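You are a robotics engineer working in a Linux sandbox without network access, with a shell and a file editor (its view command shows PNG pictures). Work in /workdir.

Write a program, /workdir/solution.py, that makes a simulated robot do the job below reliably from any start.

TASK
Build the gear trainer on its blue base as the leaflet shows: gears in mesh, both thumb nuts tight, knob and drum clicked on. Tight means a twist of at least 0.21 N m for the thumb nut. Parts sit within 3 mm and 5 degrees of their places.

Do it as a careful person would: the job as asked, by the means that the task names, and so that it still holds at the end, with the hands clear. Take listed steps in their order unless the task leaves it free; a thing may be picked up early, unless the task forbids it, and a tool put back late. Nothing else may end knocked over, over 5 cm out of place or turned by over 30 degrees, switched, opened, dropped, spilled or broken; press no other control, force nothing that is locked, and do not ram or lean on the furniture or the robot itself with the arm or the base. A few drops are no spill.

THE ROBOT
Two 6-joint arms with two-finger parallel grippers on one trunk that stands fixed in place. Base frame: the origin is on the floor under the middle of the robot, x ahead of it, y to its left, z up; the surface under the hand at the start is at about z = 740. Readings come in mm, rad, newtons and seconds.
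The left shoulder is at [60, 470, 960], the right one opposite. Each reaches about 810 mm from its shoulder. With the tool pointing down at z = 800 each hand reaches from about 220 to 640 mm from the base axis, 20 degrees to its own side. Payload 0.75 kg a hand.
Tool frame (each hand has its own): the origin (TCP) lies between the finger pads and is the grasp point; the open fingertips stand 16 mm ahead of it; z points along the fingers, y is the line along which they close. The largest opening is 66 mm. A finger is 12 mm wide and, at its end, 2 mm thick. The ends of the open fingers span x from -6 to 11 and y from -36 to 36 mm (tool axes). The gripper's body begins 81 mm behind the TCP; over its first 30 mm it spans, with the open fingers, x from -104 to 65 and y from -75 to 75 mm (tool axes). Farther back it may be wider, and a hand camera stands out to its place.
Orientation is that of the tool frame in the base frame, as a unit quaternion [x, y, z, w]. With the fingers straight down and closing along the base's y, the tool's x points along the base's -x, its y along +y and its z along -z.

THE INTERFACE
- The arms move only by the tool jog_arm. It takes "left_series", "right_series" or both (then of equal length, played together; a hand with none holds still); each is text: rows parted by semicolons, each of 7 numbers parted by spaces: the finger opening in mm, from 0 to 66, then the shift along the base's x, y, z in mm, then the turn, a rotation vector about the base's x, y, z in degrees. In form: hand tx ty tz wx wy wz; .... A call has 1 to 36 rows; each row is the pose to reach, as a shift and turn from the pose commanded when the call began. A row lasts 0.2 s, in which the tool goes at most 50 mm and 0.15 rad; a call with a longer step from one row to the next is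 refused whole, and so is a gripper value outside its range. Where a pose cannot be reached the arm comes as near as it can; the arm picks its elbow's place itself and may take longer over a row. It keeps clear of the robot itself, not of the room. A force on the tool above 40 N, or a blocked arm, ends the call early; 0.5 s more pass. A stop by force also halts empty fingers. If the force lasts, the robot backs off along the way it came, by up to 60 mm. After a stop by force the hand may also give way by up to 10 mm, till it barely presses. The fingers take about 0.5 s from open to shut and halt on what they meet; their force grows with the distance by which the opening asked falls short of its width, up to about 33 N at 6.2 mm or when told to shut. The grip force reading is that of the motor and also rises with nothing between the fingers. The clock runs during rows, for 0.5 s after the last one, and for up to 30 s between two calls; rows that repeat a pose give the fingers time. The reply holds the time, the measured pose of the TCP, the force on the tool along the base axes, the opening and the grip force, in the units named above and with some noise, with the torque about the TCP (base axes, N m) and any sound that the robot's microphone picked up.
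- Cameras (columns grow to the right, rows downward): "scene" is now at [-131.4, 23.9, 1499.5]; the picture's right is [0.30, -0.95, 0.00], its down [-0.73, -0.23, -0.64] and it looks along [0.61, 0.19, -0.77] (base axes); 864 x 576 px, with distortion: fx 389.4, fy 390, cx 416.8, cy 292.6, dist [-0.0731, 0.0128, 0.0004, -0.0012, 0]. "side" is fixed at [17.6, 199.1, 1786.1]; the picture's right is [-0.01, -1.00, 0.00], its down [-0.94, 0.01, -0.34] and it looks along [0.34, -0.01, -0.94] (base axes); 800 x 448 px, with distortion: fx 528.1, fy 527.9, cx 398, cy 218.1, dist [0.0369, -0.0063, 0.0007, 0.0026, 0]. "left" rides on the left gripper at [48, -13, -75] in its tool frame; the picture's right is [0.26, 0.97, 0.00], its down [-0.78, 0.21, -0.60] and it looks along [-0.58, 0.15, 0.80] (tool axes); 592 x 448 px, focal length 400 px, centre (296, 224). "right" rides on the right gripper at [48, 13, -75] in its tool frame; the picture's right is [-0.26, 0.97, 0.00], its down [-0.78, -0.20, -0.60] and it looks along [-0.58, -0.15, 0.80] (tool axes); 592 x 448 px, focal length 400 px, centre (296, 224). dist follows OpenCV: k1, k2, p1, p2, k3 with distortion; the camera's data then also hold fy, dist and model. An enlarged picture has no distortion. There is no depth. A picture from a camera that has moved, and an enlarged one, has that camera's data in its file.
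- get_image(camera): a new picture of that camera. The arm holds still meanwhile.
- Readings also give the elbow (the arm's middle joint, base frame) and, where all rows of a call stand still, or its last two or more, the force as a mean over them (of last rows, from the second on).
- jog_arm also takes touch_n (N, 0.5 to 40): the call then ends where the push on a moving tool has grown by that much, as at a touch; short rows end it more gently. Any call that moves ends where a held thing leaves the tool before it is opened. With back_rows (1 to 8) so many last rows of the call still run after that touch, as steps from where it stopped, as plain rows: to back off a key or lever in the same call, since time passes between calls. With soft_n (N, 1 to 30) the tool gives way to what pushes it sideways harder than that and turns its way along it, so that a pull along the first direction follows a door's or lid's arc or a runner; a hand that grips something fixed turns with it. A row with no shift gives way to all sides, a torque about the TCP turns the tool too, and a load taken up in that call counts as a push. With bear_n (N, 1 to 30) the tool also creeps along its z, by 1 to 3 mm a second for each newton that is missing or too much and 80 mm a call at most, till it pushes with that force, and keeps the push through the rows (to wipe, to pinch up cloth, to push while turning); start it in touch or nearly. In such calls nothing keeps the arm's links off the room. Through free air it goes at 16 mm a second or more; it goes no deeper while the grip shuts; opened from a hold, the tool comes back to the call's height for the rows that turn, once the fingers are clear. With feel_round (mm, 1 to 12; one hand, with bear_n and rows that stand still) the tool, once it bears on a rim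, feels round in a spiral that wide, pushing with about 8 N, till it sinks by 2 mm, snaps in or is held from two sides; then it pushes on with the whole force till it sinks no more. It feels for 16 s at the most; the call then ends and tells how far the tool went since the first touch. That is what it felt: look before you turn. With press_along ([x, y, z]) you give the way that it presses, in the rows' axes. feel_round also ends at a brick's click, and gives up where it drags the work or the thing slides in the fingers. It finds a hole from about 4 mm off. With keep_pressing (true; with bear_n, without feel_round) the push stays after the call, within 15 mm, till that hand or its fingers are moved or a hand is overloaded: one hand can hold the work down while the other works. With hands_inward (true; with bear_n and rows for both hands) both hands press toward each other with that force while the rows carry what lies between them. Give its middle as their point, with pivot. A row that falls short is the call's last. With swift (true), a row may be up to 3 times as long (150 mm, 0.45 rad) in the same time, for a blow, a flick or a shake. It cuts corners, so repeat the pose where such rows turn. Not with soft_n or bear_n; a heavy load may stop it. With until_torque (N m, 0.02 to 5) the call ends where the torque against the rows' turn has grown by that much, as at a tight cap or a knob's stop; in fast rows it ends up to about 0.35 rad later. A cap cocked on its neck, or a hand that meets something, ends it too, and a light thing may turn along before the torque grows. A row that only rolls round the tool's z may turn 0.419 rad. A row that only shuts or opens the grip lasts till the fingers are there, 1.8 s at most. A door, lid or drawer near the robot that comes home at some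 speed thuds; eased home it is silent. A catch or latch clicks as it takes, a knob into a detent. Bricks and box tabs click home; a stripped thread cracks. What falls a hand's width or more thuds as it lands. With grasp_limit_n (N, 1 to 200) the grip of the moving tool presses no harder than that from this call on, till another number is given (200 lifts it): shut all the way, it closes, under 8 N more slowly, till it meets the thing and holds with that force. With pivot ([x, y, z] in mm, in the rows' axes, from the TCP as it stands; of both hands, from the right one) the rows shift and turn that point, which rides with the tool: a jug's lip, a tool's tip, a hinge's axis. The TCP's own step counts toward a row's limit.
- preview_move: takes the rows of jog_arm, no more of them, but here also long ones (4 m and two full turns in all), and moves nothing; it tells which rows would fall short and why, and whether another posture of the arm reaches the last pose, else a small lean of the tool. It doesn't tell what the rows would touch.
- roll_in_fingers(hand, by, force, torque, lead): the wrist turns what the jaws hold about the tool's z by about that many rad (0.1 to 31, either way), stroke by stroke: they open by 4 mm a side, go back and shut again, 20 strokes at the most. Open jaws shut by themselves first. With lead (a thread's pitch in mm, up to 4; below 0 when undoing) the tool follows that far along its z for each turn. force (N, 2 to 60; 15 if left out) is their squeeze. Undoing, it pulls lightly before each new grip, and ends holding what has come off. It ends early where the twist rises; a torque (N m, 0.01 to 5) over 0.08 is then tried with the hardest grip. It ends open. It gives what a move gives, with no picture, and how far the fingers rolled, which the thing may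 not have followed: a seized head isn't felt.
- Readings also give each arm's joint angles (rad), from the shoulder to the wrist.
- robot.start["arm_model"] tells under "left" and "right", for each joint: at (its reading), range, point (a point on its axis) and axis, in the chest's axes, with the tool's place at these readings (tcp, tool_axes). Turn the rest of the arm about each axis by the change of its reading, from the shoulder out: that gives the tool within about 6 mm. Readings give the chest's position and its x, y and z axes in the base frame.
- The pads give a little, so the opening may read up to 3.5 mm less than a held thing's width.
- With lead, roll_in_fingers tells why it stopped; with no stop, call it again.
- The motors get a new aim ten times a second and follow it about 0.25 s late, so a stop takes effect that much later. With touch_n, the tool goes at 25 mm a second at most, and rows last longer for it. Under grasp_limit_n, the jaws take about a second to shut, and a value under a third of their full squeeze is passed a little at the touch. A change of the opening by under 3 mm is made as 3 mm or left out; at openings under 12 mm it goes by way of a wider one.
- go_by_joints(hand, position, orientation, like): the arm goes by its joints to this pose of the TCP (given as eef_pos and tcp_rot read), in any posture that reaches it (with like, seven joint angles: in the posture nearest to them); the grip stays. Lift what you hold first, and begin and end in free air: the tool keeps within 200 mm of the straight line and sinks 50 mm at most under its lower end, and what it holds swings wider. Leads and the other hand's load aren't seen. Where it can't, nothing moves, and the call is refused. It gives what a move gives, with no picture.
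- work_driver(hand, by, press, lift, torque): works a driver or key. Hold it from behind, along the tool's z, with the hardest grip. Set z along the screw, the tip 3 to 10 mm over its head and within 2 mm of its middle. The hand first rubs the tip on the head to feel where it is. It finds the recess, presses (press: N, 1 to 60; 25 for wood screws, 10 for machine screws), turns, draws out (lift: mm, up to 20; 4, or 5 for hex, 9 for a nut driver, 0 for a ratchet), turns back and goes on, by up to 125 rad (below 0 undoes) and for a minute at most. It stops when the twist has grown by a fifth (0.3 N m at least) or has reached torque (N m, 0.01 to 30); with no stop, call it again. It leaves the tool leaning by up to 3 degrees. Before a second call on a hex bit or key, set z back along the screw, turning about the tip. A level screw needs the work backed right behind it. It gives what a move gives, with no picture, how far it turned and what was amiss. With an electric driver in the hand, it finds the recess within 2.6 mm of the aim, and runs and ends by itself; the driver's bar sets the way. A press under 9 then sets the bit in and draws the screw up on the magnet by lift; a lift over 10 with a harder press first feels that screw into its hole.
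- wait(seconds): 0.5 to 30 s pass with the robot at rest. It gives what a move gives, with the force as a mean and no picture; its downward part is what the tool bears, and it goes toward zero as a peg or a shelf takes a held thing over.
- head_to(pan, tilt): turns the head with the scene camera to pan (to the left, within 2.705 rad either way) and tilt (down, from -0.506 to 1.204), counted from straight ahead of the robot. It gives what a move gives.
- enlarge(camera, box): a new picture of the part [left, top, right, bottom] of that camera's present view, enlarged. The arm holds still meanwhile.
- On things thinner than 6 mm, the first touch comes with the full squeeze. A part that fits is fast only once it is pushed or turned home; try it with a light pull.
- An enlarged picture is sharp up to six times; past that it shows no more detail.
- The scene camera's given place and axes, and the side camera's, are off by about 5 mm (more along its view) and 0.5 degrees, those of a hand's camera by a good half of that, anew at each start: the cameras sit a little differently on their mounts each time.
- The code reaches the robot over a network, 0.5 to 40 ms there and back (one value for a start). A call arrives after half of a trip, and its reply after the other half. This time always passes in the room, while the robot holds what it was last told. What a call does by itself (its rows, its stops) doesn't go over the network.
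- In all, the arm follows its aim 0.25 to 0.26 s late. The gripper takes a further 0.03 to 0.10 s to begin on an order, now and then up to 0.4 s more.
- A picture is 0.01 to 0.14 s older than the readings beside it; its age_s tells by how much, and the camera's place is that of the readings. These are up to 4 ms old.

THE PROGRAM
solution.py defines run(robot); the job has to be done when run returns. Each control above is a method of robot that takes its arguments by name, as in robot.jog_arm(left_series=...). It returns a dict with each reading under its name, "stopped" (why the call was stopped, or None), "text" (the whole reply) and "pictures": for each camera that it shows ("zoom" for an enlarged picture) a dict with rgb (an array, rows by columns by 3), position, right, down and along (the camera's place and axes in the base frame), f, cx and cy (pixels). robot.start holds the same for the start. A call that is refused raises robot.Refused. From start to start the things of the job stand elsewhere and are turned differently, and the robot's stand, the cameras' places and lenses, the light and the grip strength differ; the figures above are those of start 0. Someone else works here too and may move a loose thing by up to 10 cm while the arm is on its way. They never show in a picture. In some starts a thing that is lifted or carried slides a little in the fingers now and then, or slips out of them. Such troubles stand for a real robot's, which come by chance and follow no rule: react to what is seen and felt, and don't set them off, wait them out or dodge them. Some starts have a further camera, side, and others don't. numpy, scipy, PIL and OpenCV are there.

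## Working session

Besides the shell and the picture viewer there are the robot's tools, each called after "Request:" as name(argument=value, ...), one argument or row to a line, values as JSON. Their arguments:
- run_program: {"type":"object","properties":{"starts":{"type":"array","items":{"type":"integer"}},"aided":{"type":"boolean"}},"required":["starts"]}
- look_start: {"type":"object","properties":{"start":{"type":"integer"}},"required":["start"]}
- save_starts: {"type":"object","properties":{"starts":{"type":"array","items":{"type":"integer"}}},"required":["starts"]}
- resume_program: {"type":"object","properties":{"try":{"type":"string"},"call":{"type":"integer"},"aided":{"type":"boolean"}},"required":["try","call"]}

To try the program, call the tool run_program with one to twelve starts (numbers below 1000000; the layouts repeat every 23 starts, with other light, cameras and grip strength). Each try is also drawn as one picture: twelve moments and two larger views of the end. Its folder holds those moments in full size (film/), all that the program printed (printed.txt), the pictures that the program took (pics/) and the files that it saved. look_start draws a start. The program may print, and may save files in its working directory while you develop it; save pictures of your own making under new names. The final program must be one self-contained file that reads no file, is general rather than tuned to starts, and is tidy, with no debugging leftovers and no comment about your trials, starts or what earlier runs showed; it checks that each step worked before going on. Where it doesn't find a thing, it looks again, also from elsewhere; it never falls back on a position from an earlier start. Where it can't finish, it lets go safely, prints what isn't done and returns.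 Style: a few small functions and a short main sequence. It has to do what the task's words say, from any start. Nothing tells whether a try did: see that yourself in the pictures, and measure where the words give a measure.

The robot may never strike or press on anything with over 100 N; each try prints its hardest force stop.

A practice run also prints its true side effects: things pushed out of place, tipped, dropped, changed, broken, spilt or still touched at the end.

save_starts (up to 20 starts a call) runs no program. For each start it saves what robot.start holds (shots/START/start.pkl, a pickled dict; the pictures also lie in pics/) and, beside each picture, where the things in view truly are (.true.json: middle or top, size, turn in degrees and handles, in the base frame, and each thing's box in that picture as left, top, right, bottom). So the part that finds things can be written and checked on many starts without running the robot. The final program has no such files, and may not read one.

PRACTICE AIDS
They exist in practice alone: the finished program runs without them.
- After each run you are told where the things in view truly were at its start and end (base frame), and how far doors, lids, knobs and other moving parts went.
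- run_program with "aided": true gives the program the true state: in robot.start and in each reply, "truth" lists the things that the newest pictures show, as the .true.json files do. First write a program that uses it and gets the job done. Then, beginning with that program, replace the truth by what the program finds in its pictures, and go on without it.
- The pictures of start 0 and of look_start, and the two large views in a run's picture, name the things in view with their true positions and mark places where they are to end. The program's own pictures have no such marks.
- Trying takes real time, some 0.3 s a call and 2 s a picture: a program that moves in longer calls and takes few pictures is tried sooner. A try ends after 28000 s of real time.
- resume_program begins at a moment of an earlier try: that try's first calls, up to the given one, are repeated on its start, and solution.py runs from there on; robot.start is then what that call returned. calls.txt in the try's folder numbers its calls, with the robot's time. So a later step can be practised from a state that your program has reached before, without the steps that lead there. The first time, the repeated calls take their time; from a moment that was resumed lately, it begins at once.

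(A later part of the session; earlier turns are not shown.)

```bash
cd /workdir && ls && wc -l src/*.py dev/*.py && cat src/h_job.py
```

```text
dev
exp
old
pics
runs
shots
solution.py
src
start0
    79 src/a_geometry.py
   121 src/b_shapes.py
    75 src/b_things.py
   241 src/c_vision.py
   195 src/d_bench.py
   233 src/e_arm.py
   196 src/f_plan.py
   245 src/g_skills.py
   231 src/h_job.py
     9 dev/build.py
    64 dev/cal2.py
    62 dev/cal3.py
    39 dev/cal4.py
    63 dev/cal5.py
    37 dev/calib.py
    29 dev/calib2.py
    10 dev/cam.py
    11 dev/dbg.py
    11 dev/dbg2.py
    59 dev/hooks.py
    53 dev/kin.py
     4 dev/load.py
     4 dev/load0.py
    12 dev/loads.py
    10 dev/mont.py
     7 dev/moves.py
    27 dev/offline.py
     5 dev/ov.py
    30 dev/planoff.py
    28 dev/sagfit.py
    25 dev/why.py
  2215 total
# ---------------------------------------------------------------- fastening

THREAD = 1.25       # the studs' pitch


def stand_over(bench, thing, tool, opening):
    """Brings the arm that suits best to a little over a tool pose on a fitted part, and has it look at the part."""
    tools = np.array([thing.frame @ spin(Z, degrees) @ tool for degrees in range(0, 360, 10)])
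    costs = np.array([strain(arm, raised(tools, 15)) + strain(arm, tools) for arm in bench.arms])
    if not np.isfinite(costs.min()):
        raise Failed(f"no hand reaches the {thing.shape.name}")
    which, turned = np.unravel_index(costs.argmin(), costs.shape)
    arm = bench.arms[which]
    park(bench, arm)
    arm.opening = opening
    travel(arm, raised(tools[turned], 25), Relief(bench.things))
    thing.frame = tools[turned] @ inv(tool)
    seen = look_at(bench, arm, thing, (-4, 0, 4))
    if seen is None:
        raise Failed(f"the {thing.shape.name} isn't to be seen on the trainer")
    thing.frame = raised(thing.frame, seen.heart[2] - thing.heart[2])
    return arm


def twist_home(arm):
    """Twists the held nut on by degrees, till it resists well. Gives the twist that it has borne."""
    borne = 0.0
    for _ in range(10):
        arm.jog([arm.aim @ spin(Z, 0.8)] * 3)
        borne = max(borne, arm.reading("ft_torque")[2])
        note("twist", np.degrees(arm.joints[5]), "T", arm.reading("ft_torque") * 100, "gap", arm.gap)  #dev
        if borne > 0.38:
            break
    return borne


def tighten(bench, nut, home):
    """Turns a nut down its stud, stroke by stroke, till it sits on the bridge and is tight."""
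    grip = shift(0, 0, 4.5) @ DOWN @ shift(*-TIP)
    arm = stand_over(bench, nut, grip, 42)
    wrist = lambda: np.degrees(SIDE[arm.hand] * arm.joints[5])
    zero = shift(*(home - nut.frame)[:3, 3]) @ nut.frame @ spin(Z, wrist())
    height = (nut.frame - home)[2, 3]
    at = lambda roll, rise: raised(zero, rise) @ spin(Z, -roll) @ grip
    for stroke in range(12):
        arm.follow([at(roll, height + 5) for roll in np.linspace(wrist(), -155, int(wrist() + 155) // 8 + 2)])
        home_in(arm, at(-155, height), 1.6)
        arm.set_fingers(0)
        if arm.gap < 24:
            arm.set_fingers(42)
            raise Failed("the fingers missed the thumb nut")
        rolls = np.linspace(-155, 155, 44 if height > 2.5 else 66)
        free = arm.follow([at(roll, height - 1.5 - THREAD * (roll + 155) / 360) for roll in rolls], TOUCH, until_torque=0.15)
        height = max(height - THREAD * (wrist() + 155) / 360, 0)
        note("stroke", stroke, "to", wrist(), "height", height, "felt", (arm.tool @ inv(grip) - home)[2, 3], "T", arm.reading("ft_torque") * 100, "gap", arm.gap, "free", free)  #dev
        tight = (not free or arm.reading("ft_torque")[2] > 0.2) and twist_home(arm) > 0.28
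        arm.move(arm.tool, force=TOUCH)
        arm.set_fingers(42)
        nut.frame = raised(home, height)
        if tight:
            arm.move(raised(arm.tool, 25), 8)
            return arm
    raise Failed("the thumb nut doesn't get tight")


def click_on(bench, cap, home):
    """Presses on the knob or the drum with the shut fingers, harder and harder, till it clicks."""
    press = shift(0, 0, 17) @ DOWN @ shift(*-TIP)
    arm = stand_over(bench, cap, press, WIDE)
    note("cap at", (cap.frame - home)[2, 3])  #dev
    arm.set_fingers(0)
    home_in(arm, raised(cap.frame @ press, 4), 1.2)
    for force in (0, 8, 15, 22, 28, 34, 40, 46):
        free = arm.move(raised(cap.frame @ press, -3), 2, -force * Z)
        note("push", force, step_between(home, arm.tool @ inv(press), home[:3, 3])[:3], arm.reading("contact_force"), arm.reply["stopped"])  #dev
        if not free or "click" in arm.reply["text"]:
            break
    arm.move(raised(arm.tool, 20), 5)
    arm.set_fingers(WIDE)
    return arm


# ---------------------------------------------------------------- the job

@dataclass
class Step:
    shape: Shape
    y: float                    # along the base
    z: float                    # to which the part's underside sinks without force
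    meets: float                # the height at which it meets its hole or shaft
    fasten: callable = None
    home: float = None          # the height at which it is fast
    fitted: Thing = None

    def part(self, bench):
        return Thing(self.shape, bench.base.frame @ shift(0, self.y, self.z))


def leaflet_steps():
    return [
        *(Step(BUSH, y, 9, 18) for y in (0, PITCH, -PITCH)),
        Step(WHITE, 0, 10, 26), Step(RED, PITCH, 10, 26), Step(GREEN, -PITCH, 10, 26),
        *(Step(PILLAR, y, 18, 85.3) for y in (STUD, -STUD)),
        Step(BRIDGE, 0, 61, 85.3),
        Step(BUSH, 0, 62, 82), Step(BUSH, PITCH, 62, 95), Step(BUSH, -PITCH, 62, 95),
        *(Step(NUT, y, 78.5, 85.3, tighten, 71) for y in (STUD, -STUD)),
        Step(KNOB, PITCH, 88, 95, click_on, 82), Step(DRUM, -PITCH, 88, 95, click_on, 82),
    ]


def move_to_wait(bench, thing, todo):
    """Takes a part to where it can wait for its turn. Tells whether there was a way."""
    its_turn = max(k for k, step in enumerate(todo) if step.shape is thing.shape)
    *later, part = (step.part(bench) for step in todo[:its_turn + 1])
    leg = plan(bench, thing, part.frame, later)
    note("WAIT", thing.shape.name, thing.heart, leg.arm.hand, leg.cost, leg.target[:3, 3])  #dev
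    if np.isfinite(leg.cost):
        pick(bench, leg)
        set_down(bench, leg.arm, leg.target)
    return np.isfinite(leg.cost)


def fetch(bench, todo):
    """Gets the next step's part into a hand that can fit it, by as many changes of grip as that takes."""
    part = todo[0].part(bench)
    for _ in range(8):
        if not bench.loose(part.shape):
            raise Failed(f"no {part.shape.name} is to be found")
        leg = min((plan(bench, thing, part.frame) for thing in bench.loose(part.shape)), key=lambda leg: leg.cost)
        note("LEG", part.shape.name, todo[0].y, leg.thing.heart, "tilt", leg.thing.tilt, leg.arm.hand, leg.cost, "last" if leg.last else leg.target[:3, 3], "lean", angle(leg.tool[:3, 2], -Z) * np.sign(leg.tool[2, 0]), "slack", leg.slack)  #dev
        if not np.isfinite(leg.cost):
            obstacles = filter(None, (in_the_way(bench, thing) for thing in bench.loose(part.shape)))
            if not any(move_to_wait(bench, obstacle, todo) for obstacle in obstacles):
                break
            continue
        pick(bench, leg)
        if leg.last:
            return leg.arm
        set_down(bench, leg.arm, leg.target)
    raise Failed(f"no hand can bring the {part.shape.name} to its place")


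def check_place(bench, arm, step, rises=(0,)):
    """Looks whether a step's part is in its place, and notes it as fitted, as still loose or as missing."""
    part = step.part(bench)
    seen = look_at(bench, arm, part, rises)
    if seen:
        aside, rise = norm((seen.heart - part.heart)[:2]), (seen.heart - part.heart)[2]
        seen.loose = aside > 2.5 or seen.tilt > 4 or rise > (4 if step.fasten else 2.5)
        note("NOT HOME" if seen.loose else "DONE", step.shape.name, aside, rise, seen.tilt)  #dev
        step.fitted = None if seen.loose else replace(part, frame=raised(part.frame, rise if step.fasten else 0))
        bench.things.append(step.fitted or seen)


def fit_part(bench, todo):
    """Puts the next step's part in its place, after fetching any parts that it would shut in."""
    step, part = todo[0], todo[0].part(bench)
    for thing in list(shut_in_by(bench, part)):
        if obstacle := in_the_way(bench, thing):
            move_to_wait(bench, obstacle, todo)
        move_to_wait(bench, thing, todo)
    arm = fetch(bench, todo)
    bench.things.remove(release(bench, arm, insert(bench, arm, part.frame, step.meets - step.z)))
    check_place(bench, arm, step)
    if not step.fitted:
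        raise Failed(f"the {step.shape.name} isn't in its place")


def fasten_part(bench, step):
    home = bench.base.frame @ shift(0, step.y, step.home)
    arm = step.fasten(bench, step.fitted, home)
    step.fitted.frame = home
    seen = look_at(bench, arm, step.fitted, (-3, 0, 3, 6))
    note("FAST", step.shape.name, seen and seen.heart - step.fitted.heart)  #dev
    if step.shape is NUT and (seen is None or seen.heart[2] > step.fitted.heart[2] + 2.5):
        raise Failed(f"the {step.shape.name} isn't home")


def recover(bench, step):
    """Empties the hands and finds lost parts, which may also have dropped into their place."""
    for arm in bench.arms:
        if arm.load:
            set_aside(bench, arm)
    if bench.missing(step.shape) and not step.fitted:
        part = step.part(bench)
        if arm := look_from_over(bench, part.heart, (90, 120, 150)):
            check_place(bench, arm, step, np.arange(0, step.meets - step.z + 3, 4))
    if any(map(bench.missing, PARTS)):
        look_round(bench)


def build(bench, todo):
    """Works the steps off the list, trying each of them several times."""
    troubles = 0
    while todo:
        checkpoint(bench, todo)  #dev
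        try:
            if troubles:
                recover(bench, todo[0])
            if not todo[0].fitted:
                fit_part(bench, todo)
            if todo[0].fasten:
                fasten_part(bench, todo[0])
            todo.pop(0)
            troubles = 0
        except (Failed, bench.robot.Refused) as trouble:
            print("Trying again:", trouble)
            note("TROUBLE", trouble)  #dev
            troubles += 1
            if troubles > MOST_TROUBLES:
                raise


MOST_TROUBLES = 4


def run(robot):
    arms, todo = [Arm(robot, hand) for hand in HANDS], leaflet_steps()
    for arm in arms:
        arm.move(parked(arm), 28)
    bench = Bench(robot, arms)
    bench.survey()
    for arm in arms:
        calibrate(bench, arm)
    try:
        if any(map(bench.missing, PARTS)):
            look_round(bench)
        build(bench, todo)
    except (Failed, robot.Refused) as trouble:
        print(f"Not finished, as {trouble}. Still to fit:", ", ".join(step.shape.name for step in todo))
    park(bench)
```

```bash
cd /workdir && cat src/g_skills.py
```

```text
# ---------------------------------------------------------------- moving about

TOUCH = np.zeros(3)         # as a force: the way may not be free, but no push is wanted


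def raised(frame, height):
    return shift(0, 0, height) @ frame


def travel(arm, target, relief):
    """Goes up, across and down, high enough for the hand and what it holds."""
    start, goal, here = arm.joints, arm.joints_for(target), arm.tool
    way = target[:3, 3] - here[:3, 3]
    shares = np.r_[0, eased(int(max(norm(way) / 28, abs(goal - start).max() / 0.09)) + 2)]
    across = np.array([forward(arm.hand, start + (goal - start) * share + arm.errors[:6])[0] for share in shares])
    across[:, :3, 3] = here[:3, 3] + np.outer(shares, way)
    room = relief.room(across, max(arm.gap, arm.opening))
    if arm.load:
        room = np.minimum(room, relief.over(across @ arm.load.frame, arm.load.shape.points))
    far = norm(way[:2]) > 100
    across[:, 2, 3] = max((across[:, 2, 3] + np.maximum(15 + 7 * far - room, 0)).max(), (TABLE + 115) * far)
    up, down = (between(a, b, eased(int(abs(a[2, 3] - b[2, 3]) / 18) + 2))
                for a, b in ((here, across[0]), (across[-1], target)))
    if not arm.follow([*up, *across, *down]):
        raise Failed(f"the {arm.hand} arm was stopped on its way: {arm.reply['stopped']}")


def parked(arm):
    return shift(300, -520 * SIDE[arm.hand], 1000) @ DOWN


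def park(bench, busy=None):
    """Takes the arms, but for a busy one, out of each other's way and out of the scene camera's view."""
    for arm in bench.arms:
        if arm is not busy and norm((arm.tool - parked(arm))[:3, 3]) > 50:
            travel(arm, parked(arm), Relief(bench.things))


def viewpoint(arm, place, relief, roll=0, distances=(150, 200, 250)):
    """The cost and the pose of a hand that has a place in its camera's view, or of the nearest that it gets."""
    outward = np.degrees(np.arctan2(*(place - shoulder(arm.hand))[1::-1]))
    tools = np.array([shift(*place) @ spin(Z, outward) @ spin(Y, -lean) @ spin(Z, roll) @ DOWN @ shift(25, 0, -far)
                      for lean, far in product(range(0, 61, 10), distances)])
    costs = strain(arm, tools) + norm(tools[:, :3, 3] - place, axis=1) / 50
    costs[relief.room(tools, WIDE) < 30] = np.inf
    return costs.min(), tools[costs.argmin()]


def calibrate(bench, arm):
    """Looks at the base from three sides, to find the errors of the arm's readings and of its camera's mount."""
    park(bench, arm)
    relief, seen = Relief(bench.things), 0
    for roll in (0, 75, -75, 35, -35):
        cost, tool = viewpoint(arm, bench.base.heart, relief, roll)
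        if np.isfinite(cost) and seen < 3:
            travel(arm, tool, relief)
            view = arm.view()
            if not seen:
                arm.find_mount([view])
            seen += all(arm.sight(view, bench.base, FIXED, bench.things) for _ in range(2))
    note("calibrated", arm.hand, np.degrees(arm.errors[:6]), arm.errors[6:12], "sd", np.sqrt(np.diag(arm.doubt)) * np.r_[[57.3] * 6, [1] * 6, [57.3] * 3])  #dev
    if not seen:
        raise Failed(f"the {arm.hand} hand's camera doesn't find the base")


def look_from_over(bench, place, distances):
    """Takes the hand that suits best to where its camera sees a place. Gives its arm, or None."""
    relief = Relief(bench.things)
    (cost, tool), arm = min(((viewpoint(arm, place, relief, 0, distances), arm) for arm in bench.arms),
                            key=lambda choice: choice[0][0])
    if np.isfinite(cost):
        park(bench, arm)
        arm.opening = WIDE
        travel(arm, tool, relief)
        return arm


def look_round(bench):
    """Looks for missing parts: with the scene camera, then from place to place with the hands' cameras."""
    park(bench)
    bench.survey()
    for y, x in product((0, 170, 340, -170, -340), (120, -120)):
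        if not any(map(bench.missing, PARTS)):
            return
        note("look round", [shape.name for shape in PARTS if bench.missing(shape)], x, y)  #dev
        if arm := look_from_over(bench, apply(bench.base.frame, (x, y, 0)), (230, 280)):
            bench.search([arm.view()], arm.blockers())


# ---------------------------------------------------------------- handling parts

def turned_like(thing, frame):
    """A part's frame, turned about its own z to be as like another frame as can be, unless that turn matters."""
    if thing.shape is BRIDGE:
        return max(alike(BRIDGE, thing.frame), key=lambda turned: turned[:3, 0] @ frame[:3, 0])
    return pose(turn_between(frame[:3, 2], thing.frame[:3, 2]) @ frame[:3, :3], thing.frame[:3, 3])


def home_in(arm, target, tolerance):
    """Goes to a pose again and again, till the joints' friction leaves only a small miss."""
    for attempt in range(6):
        arm.move(target, 6)
        miss = norm((arm.tool - target)[:3, 3] * (1, 1, 0.6))
        if miss < tolerance * (1 + attempt / 5):
            return
    if miss > 4:
        raise Failed(f"the {arm.hand} hand can't get to its place")


def pick(bench, leg):
    """Looks at a part from afar and from close by, and pinches it."""
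    arm, thing, tool = leg.arm, leg.thing, leg.tool
    park(bench, arm)
    relief = Relief(bench.things)
    arm.opening = min(leg.grip.width + leg.slack, WIDE)
    for back, up, across in ((90, 0, 4), (0, 22, 1)):
        lookout = raised(tool, up) @ shift(0, 0, -back)
        travel(arm, raised(lookout, max(15 - relief.room(lookout[None], arm.opening)[0], 0)), relief)
        level = thing.tilt % 178 < 2
        doubt = spread([across, across, 0.3, 0.2, 0.2, 5] if level else [across, across, 1.5, 4, 4, 6])
        view = arm.view()
        seen = arm.sight(view, thing, doubt, bench.things, 5 * across)
        if seen is None:
            bench.things.remove(thing)
            bench.ghosts.append(thing)
            bench.search([view], arm.blockers())
            raise Failed(f"the {thing.shape.name} isn't where it was")
        tool = turned_like(seen, thing.frame) @ inv(thing.frame) @ tool
        thing.frame = seen.frame
    home_in(arm, raised(tool, 12), 2.5)
    home_in(arm, tool, 1.3)
    load = inv(arm.tool) @ thing.frame
    off_middle = apply(load, apply(inv(thing.frame) @ tool, TIP))[1]
    arm.set_fingers(0)
    note("gripped", thing.shape.name, "gap", arm.gap, "force", arm.reading("gripper_force"), "in tool", load[:3, 3], "planned", inv(leg.grip.tool)[:3, 3])  #dev
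    bench.things.remove(thing)
    if not -4.5 < arm.gap - leg.grip.width < 2:
        arm.set_fingers(leg.grip.width + leg.slack)
        raise Failed(f"the fingers missed the {thing.shape.name}")
    arm.load = replace(thing, frame=shift(0, -off_middle, 0) @ load)


def bring(arm, frame, pace=6, force=None, **options):
    return arm.move(frame @ inv(arm.load.frame), pace, force, **options)


def height_over(arm, frame):
    return arm.held.frame[2, 3] - frame[2, 3]


def hover(bench, arm, goal, heights):
    """Brings the held part over a goal at falling heights, looking at each. Gives the goal turned like the part."""
    relief = Relief(bench.things)
    goals = alike(arm.load.shape, goal)
    costs = rate(arm, goals @ inv(arm.load.frame), relief, arm.gap + 6)
    goal = goals[(np.minimum(costs, 99) + np.minimum(strain(arm, goals @ inv(arm.load.frame)), 999) / 9).argmin()]
    for height in heights:
        target = raised(goal, height) @ inv(arm.load.frame)
        travel(arm, target, relief) if height == heights[0] else home_in(arm, target, 2.5)
        view = arm.view()
        arm.sight(view, bench.base, FIXED, bench.things)
        if not arm.sight_load(view, bench.things):
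            raise Failed(f"the {arm.load.shape.name} isn't to be seen in the fingers")
        goal = turned_like(replace(arm.load, frame=goal), arm.held.frame)
    return goal


def jiggle(arm, frame, radius):
    """Twists the held part to and fro about a frame, and leads it round a small circle."""
    twist = {RED: 20, GREEN: 12, BRIDGE: 1}.get(arm.load.shape, 5)
    sways = np.sin(np.linspace(0, np.pi, 20))[:, None] ** 0.5 * circle(20)
    frames = [shift(*radius * sway) @ frame @ spin(Z, twist * sway[1]) for sway in np.nan_to_num(sways)]
    arm.follow([frame @ inv(arm.load.frame) for frame in frames], TOUCH)


def sink(arm, goal, entry):
    """Lowers the held part in stages, and jiggles it where it sticks. Tells whether it got down."""
    for height in [*np.arange(entry - 4.5, 4, -11), -3]:
        bring(arm, raised(goal, height), 3, TOUCH)
        for radius in (0, 2, None):
            left = height_over(arm, goal)
            note("sink", "aim", height, "at", step_between(goal, arm.held.frame, goal[:3, 3]) * (1, 1, 1, 57.3, 57.3, 57.3), "F", arm.reading("contact_force"))  #dev
            if left < max(height + 2.5 + 2 * (height < entry - 10), 2.2):
                break
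            if radius is None:
                return left < min(4.5, entry - 3)
            felt = shift(*(arm.held.frame - goal)[:2, 3], 0) @ goal
            jiggle(arm, raised(goal if radius else felt, max(height, left - 5)), radius)
            goal = felt if arm.load.shape is PILLAR and left < entry - 4 else goal
            bring(arm, raised(goal, height), 3, TOUCH)
    return True


def insert(bench, arm, goal, entry):
    """Fits the held part, which meets its hole or shaft at the height entry. Gives the frame that it ends in."""
    for aside in (np.zeros(3), *1.8 * circle(3)):
        goal = hover(bench, arm, goal, (entry + 24, entry + 10))
        home_in(arm, shift(*aside) @ raised(goal, entry + 2.5) @ inv(arm.load.frame), 0.7)
        if sink(arm, shift(*aside) @ goal, entry):
            return goal
        bring(arm, raised(goal, entry + 24), 5)
    raise Failed(f"the {arm.load.shape.name} doesn't go in")


def release(bench, arm, frame):
    """Lets go of the held part, which is expected to stay in the frame, and rises from it."""
    thing = replace(arm.load, frame=frame)
    arm.move(arm.tool, force=TOUCH)
    arm.load = None
    arm.set_fingers(arm.gap + 10)
    bench.things.append(thing)
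    arm.move(raised(arm.tool, 25), 8)
    return thing


def set_down(bench, arm, frame):
    """Puts the held part on the table or into the rack."""
    if frame[2, 2] > 0.99 and frame[2, 3] > TABLE + 3:
        return release(bench, arm, insert(bench, arm, frame, 16))
    frame = hover(bench, arm, frame, (28, 14))
    home_in(arm, raised(frame, 4) @ inv(arm.load.frame), 2)
    bring(arm, raised(frame, -2), 2, TOUCH)
    return release(bench, arm, frame)


def set_aside(bench, arm):
    """Puts whatever the hand holds down in the best place there is."""
    shape, relief = arm.load.shape, Relief(bench.things)
    frames, risks = resting_places(bench, shape, relief)
    grip = Grip(inv(arm.load.frame), arm.gap, 0, False)
    costs = rate_grips([(arm, grip)], shape, frames, relief, 12)[0][:, 0] + risks
    set_down(bench, arm, frames[costs.argmin()])


def look_at(bench, arm, thing, rises=(0,)):
    """Looks for a part on the trainer, at several heights over where it should be. Gives it as seen, or None."""
    view = arm.view()
    arm.sight(view, bench.base, FIXED, bench.things)
    doubt = spread([0.7, 0.7, 5, 1.5, 1.5, 1 if thing.shape is BRIDGE else 8])
    others = [other for other in bench.things if other is not thing]
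    guesses = [replace(turned, frame=raised(turned.frame, rise)) for turned in phases(thing) for rise in rises]
    guess = guesses[np.argmax([slide(view, guess, 3, others + arm.blockers()).score for guess in guesses])]
    return arm.sight(view, guess, doubt, others, least=0.33)
```

```bash
cd /workdir && cat src/a_geometry.py src/b_shapes.py src/b_things.py
```

```text
"""Builds the gear trainer with two soft arms, guided by model-based vision.

Lengths are in mm. Poses are 4 x 4 matrices in the robot's base frame. A part's own frame has its
origin in the middle of its underside, and z points up when the part is the right way up.
"""
from dataclasses import dataclass, replace
from functools import cache
from itertools import product

import cv2
import numpy as np
from numpy import radians as rad
from numpy.linalg import inv, norm
from scipy.linalg import block_diag
from scipy.spatial import ConvexHull
from scipy.spatial.transform import Rotation

# ---------------------------------------------------------------- geometry

X, Y, Z = np.eye(3)
HANDS = ("left", "right")
SIDE = {"left": -1, "right": 1}
TABLE = 740.0


def turn(vector):
    return cv2.Rodrigues(np.asarray(vector, float))[0]


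def turn_of(rotation):
    return Rotation.from_matrix(rotation[:3, :3]).as_rotvec()


def pose(rotation=None, place=(0, 0, 0)):
    result = np.eye(4)
    result[:3, 3] = place
    if rotation is not None:
        result[:3, :3] = rotation
    return result


def shift(x, y, z):
    return pose(place=(x, y, z))


def spin(axis, degrees):
    return pose(turn(axis * rad(degrees)))


def apply(frame, points):
    return np.asarray(points, float) @ frame[:3, :3].T + frame[:3, 3]


def unit(vectors):
    return vectors / np.maximum(norm(vectors, axis=-1, keepdims=True), 1e-9)


def angle(a, b):
    return np.degrees(np.arctan2(norm(np.cross(a, b)), np.dot(a, b)))


def turn_between(a, b):
    return turn(unit(np.cross(a, b)) * rad(angle(a, b)))


def nudged(frame, step, about):
    """The frame turned by step[3:] about a point and shifted by step[:3]."""
    rotation = turn(step[3:])
    return pose(rotation, about + step[:3] - rotation @ about) @ frame


def step_between(old, new, about):
    change = new @ inv(old)
    return np.r_[apply(change, about) - about, turn_of(change)]


def circle(count, phase=0.0):
    a = np.arange(count) * 2 * np.pi / count + phase
    return np.c_[np.cos(a), np.sin(a), np.zeros(count)]


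# ---------------------------------------------------------------- shapes

class Shape:
    """A kind of rigid thing as the cameras see it: edges, round rods, convex solids and colour spots."""

    def __init__(self, name, colour=None, count=1, tilts=(0,), period=0, holds=()):
        self.name, self.colour, self.count = name, colour, count
        self.tilts = tilts                    # in which it can lie, in degrees from upright
        self.period = period                  # the turn after which it looks the same; 0 if it is round
        self.holds = holds                    # where to pinch it: y, z, reach of the fingertips past z, width
        self.edges = np.zeros((0, 4, 3))      # point, tangent, normals of the two faces
        self.bevels = np.zeros(0)             # by how much each edge is chamfered
        self.rods = []                        # foot, radius, height
        self.solids, self.pieces = [], []     # face planes, and corners, of each convex piece
        self.corners = np.zeros((0, 3))
        self.deck = None                      # height of a flat top that parts can fall on
        self.spots = np.zeros((0, 2, 3))      # points that have its colour, and their normals

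    @property
    def heart(self):
        return (self.spots[:, 0] if len(self.spots) else self.corners).mean(0)

    @property
    def points(self):
        return np.r_[self.corners, self.spots[:, 0]]

    def add_edges(self, points, tangent, one, other, bevel=0.0):
        self.edges = np.concatenate([self.edges, np.stack(np.broadcast_arrays(points, tangent, one, other), 1)])
        self.bevels = np.r_[self.bevels, [bevel] * len(points)]
        return self

    def line(self, a, b, one, other, gap=2.0):
        a, b = np.asarray(a, float), np.asarray(b, float)
        count = int(norm(b - a) / gap + 0.77) or 1
        along = (np.arange(count)[:, None] + 0.5) / count
        return self.add_edges(a + along * (b - a), unit(b - a), one, other)

    def outline(self, points, normal, gap=2.0):
        for a, b in zip(points, np.roll(points, -1, 0)):
            self.line(a, b, normal, normal, gap)
        return self

    def paint(self, points, normal):
        self.spots = np.concatenate([self.spots, np.stack(np.broadcast_arrays(points, normal), 1)])
        return self

    def solid(self, points):
        points = np.asarray(points, float)
        self.solids.append(np.unique(ConvexHull(points).equations.round(5), axis=0))
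        self.pieces.append(points)
        self.corners = np.concatenate(self.pieces)
        return self

    def drum(self, radius, low, high, at=(0, 0, 0)):
        ring = circle(12) * radius + at
        return self.solid(np.r_[ring + low * Z, ring + high * Z])

    def box(self, low, high, gap=None):
        """A box; with a gap, its edges are sampled too, all but those of its underside."""
        corners = np.array(list(product(*zip(low, high))), float)
        middle = corners.mean(0)
        for a, b in product(corners, repeat=2) if gap else ():
            if np.count_nonzero(b - a) == 1 and (b - a).sum() > 0 and b[2] > low[2]:
                faces = np.diag(np.sign(a - middle))[a == b]
                self.line(a, b, *faces, gap)
        return self.solid(corners)

    def rings(self, profile, at=(0, 0, 0)):
        """The corner circles of a turned profile that runs anticlockwise in (radius, height, chamfer)."""
        profile = np.array(profile, float)
        normals = unit(np.diff(profile[:, :2], axis=0) @ [[0, -1], [1, 0]])
        for (radius, height, bevel), one, other in zip(profile[1:-1], normals, normals[1:]):
            out = circle(int(radius * 2.5 + 12.1))
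            if one[0] * other[1] < one[1] * other[0]:       # a hollow corner shows with its wall
                one = other = max(one, other, key=lambda n: abs(n[0]))
            self.add_edges(out * radius + height * Z + at, np.cross(Z, out),
                           out * one[0] + one[1] * Z, out * other[0] + other[1] * Z, bevel)
        return self

    def turned(self, profile, at=(0, 0, 0), painted=True):
        for (r0, z0, _), (r1, z1, _) in zip(profile, profile[1:]):
            if r0 == r1 and z1 > z0:
                self.rods.append((np.add(at, z0 * Z), r0, z1 - z0))
                self.drum(r0, z0, z1, at)
                for height in np.linspace(z0, z1, int((z1 - z0) / 6) + 3)[1:-1] if painted else ():
                    self.paint(circle(10) * r0 + height * Z + at, circle(10))
            elif z0 == z1 and abs(r0 - r1) > 3 and painted:
                self.paint(circle(20) * (r0 + r1) / 2 + z0 * Z + at, Z * np.sign(r0 - r1))
        return self.rings(profile, at)

    def hole(self, at, radius, bevel):
        return self.rings([(radius + 9, 0, 0), (radius, 0, bevel), (radius, -9, 0)], at)

    def gear(self, teeth, low, high):
        pitch = 1.5 * teeth
        tooth = np.array([(-4.2, -2.3), (0, -2.3), (2.45, -1), (2.45, 1), (0, 2.3), (-4.2, 2.3)]) + (pitch, 0)
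        rim = np.concatenate([out * tooth[:, :1] + np.cross(Z, out) * tooth[:, 1:] for out in circle(teeth)])
        for height, normal in ((low, -Z), (high, Z)):
            self.outline(rim + height * Z, normal, 4.0)
            self.paint(circle(teeth) * (pitch - 5) + height * Z, normal)
        self.paint(circle(teeth) * (pitch + 2) + (low + high) / 2 * Z, circle(teeth))
        return self.drum(pitch + 2, low, high)


@dataclass(eq=False)
class Thing:
    shape: Shape
    frame: np.ndarray
    loose: bool = False

    @property
    def heart(self):
        return apply(self.frame, self.shape.heart)

    @property
    def tilt(self):
        return angle(self.frame[:3, 2], Z)


# ---------------------------------------------------------------- the kit

PITCH, STUD = 48.0, 104.0       # from the middle of the base to the outer shafts and to the studs
PLATE = 18.0                    # the height of the base


def bolted_block(shape, x, y, z):
    shape.deck = z
    shape.box((-x, -y, 0), (x, y, z), 3.0).box((-12, y, 0), (12, y + 22, 5), 3.0)
    return shape.box((-12, -y - 22, 0), (12, -y, 5), 3.0)


def base_shape():
    shape = bolted_block(Shape("base", "blue"), 45, 125, PLATE)
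    for y in (-PITCH, 0, PITCH):
        mark = np.array([(-4.15, -9.15, 0), (4.15, -9.15, 0), (4.15, 9.15, 0), (-4.15, 9.15, 0)])
        shape.hole((0, y, PLATE), 9.15, 0).outline(mark + (-37.8, y, PLATE), Z, 1.0)
    for y in (-STUD, STUD):
        shape.turned([(4, PLATE, 0), (4, 85.3, 0.9), (0, 85.3, 0)], (0, y, 0), painted=False)
    return shape.paint(list(product((-22, 22), range(-120, 121, 20), [PLATE])), Z)


def rack_shape():
    shape = bolted_block(Shape("rack"), 70, 60, 22)
    for x, y in RACK_HOLES:
        shape.hole((x, y, 22), 6.5, 0)
    return shape


def leaflet_shape():
    face = np.array([(0, -211, 1), (0, 211, 1), (152, 211, 262), (152, -211, 262)], float)
    return Shape("leaflet").outline(face, unit(Z - 1.7 * X), 4.0).solid(np.r_[face, face[:2] + 304 * X])


def bridge_shape():
    holds = [(y, 5, 3, 36) for y in (0, -24, 24, -76, 76)]
    shape = Shape("bridge", "grey", period=180, holds=holds).box((-18, -120, 0), (18, 120, 10), 3.0)
    for y, radius in ((-STUD, 4.45), (-PITCH, 9.3), (0, 9.3), (PITCH, 9.3), (STUD, 4.45)):
        shape.hole((0, y, 10), radius, 0.65)
    return shape.paint(list(product((-13, 13), range(-110, 111, 20), [10])), Z)


def shaft_shape(name, colour, length, tilts, period):
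    holds = [(0, length - 11, 8, 12)] + [(0, 42, 7, 20)] * (colour == "red")
    profile = [(0, 0, 0), (6, 0, 1.1), (6, 16, 0), (10, 16, 0.8), (10, 50.4, 0.8), (6, 50.4, 0), (6, length, 1.1),
               (0, length, 0)]
    return Shape(name, colour, 1, tilts, period, holds).turned(profile, painted=False)


def flanged_shape(name, colour, count, bore, step, flange, height, bevel, tilts):
    profile = [(bore, 5, 0), (bore, 0, 1.1), (9, 0, 0.85), (9, step, 0), (flange, step, bevel), (flange, height, bevel),
               (bore, height, 1.1), (bore, height - 5, 0)]
    holds = [(0, (step + height) / 2, 2.7 if step > 5 else 5.5, 2 * flange)]
    return Shape(name, colour, count, tilts, 0, holds).turned(profile)


def cap_shape(name, colour, radius):
    profile = [(6, 5, 0), (6, 0, 1), (radius, 0, 0.65), (radius, 17, 1.1), (0, 17, 0)]
    return Shape(name, colour, 1, (0, 90, 180), 0, [(0, 9, 5.5, 2 * radius)]).turned(profile)


RACK_HOLES = ((45, 0), (-45, 38), (-45, -38))
BASE, RACK, LEAFLET, BRIDGE = base_shape(), rack_shape(), leaflet_shape(), bridge_shape()
BUSH = flanged_shape("bush", "brass", 6, 6.2, 9, 13, 17, 0.75, (0, 66, 90, 180))
NUT = flanged_shape("thumb nut", "grey", 2, 4.35, 5, 14, 14, 0.35, (0, 90, 180))
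WHITE = shaft_shape("white gear", "grey", 72, (0, 36, 126), 90).gear(20, 19, 28.6).gear(12, 34, 43.8)
RED = shaft_shape("red gear", "red", 85, (0, 104, 76), 30).gear(12, 19, 28.6)
GREEN = shaft_shape("green gear", "green", 85, (0, 52, 124), 18).gear(20, 34, 43.8)
PILLAR = Shape("pillar", "black", 2, (0, 90), 0, [(0, 33, 8, 20)]).turned(
    [(4.4, 5, 0), (4.4, 0, 1.5), (10, 0, 0.45), (10, 43, 0.45), (4.4, 43, 1.5), (4.4, 38, 0)])
KNOB, DRUM = cap_shape("knob", "red", 21), cap_shape("drum", "green", 16)
GEARS = (WHITE, RED, GREEN)
PARTS = (BUSH, *GEARS, PILLAR, BRIDGE, NUT, KNOB, DRUM)
```

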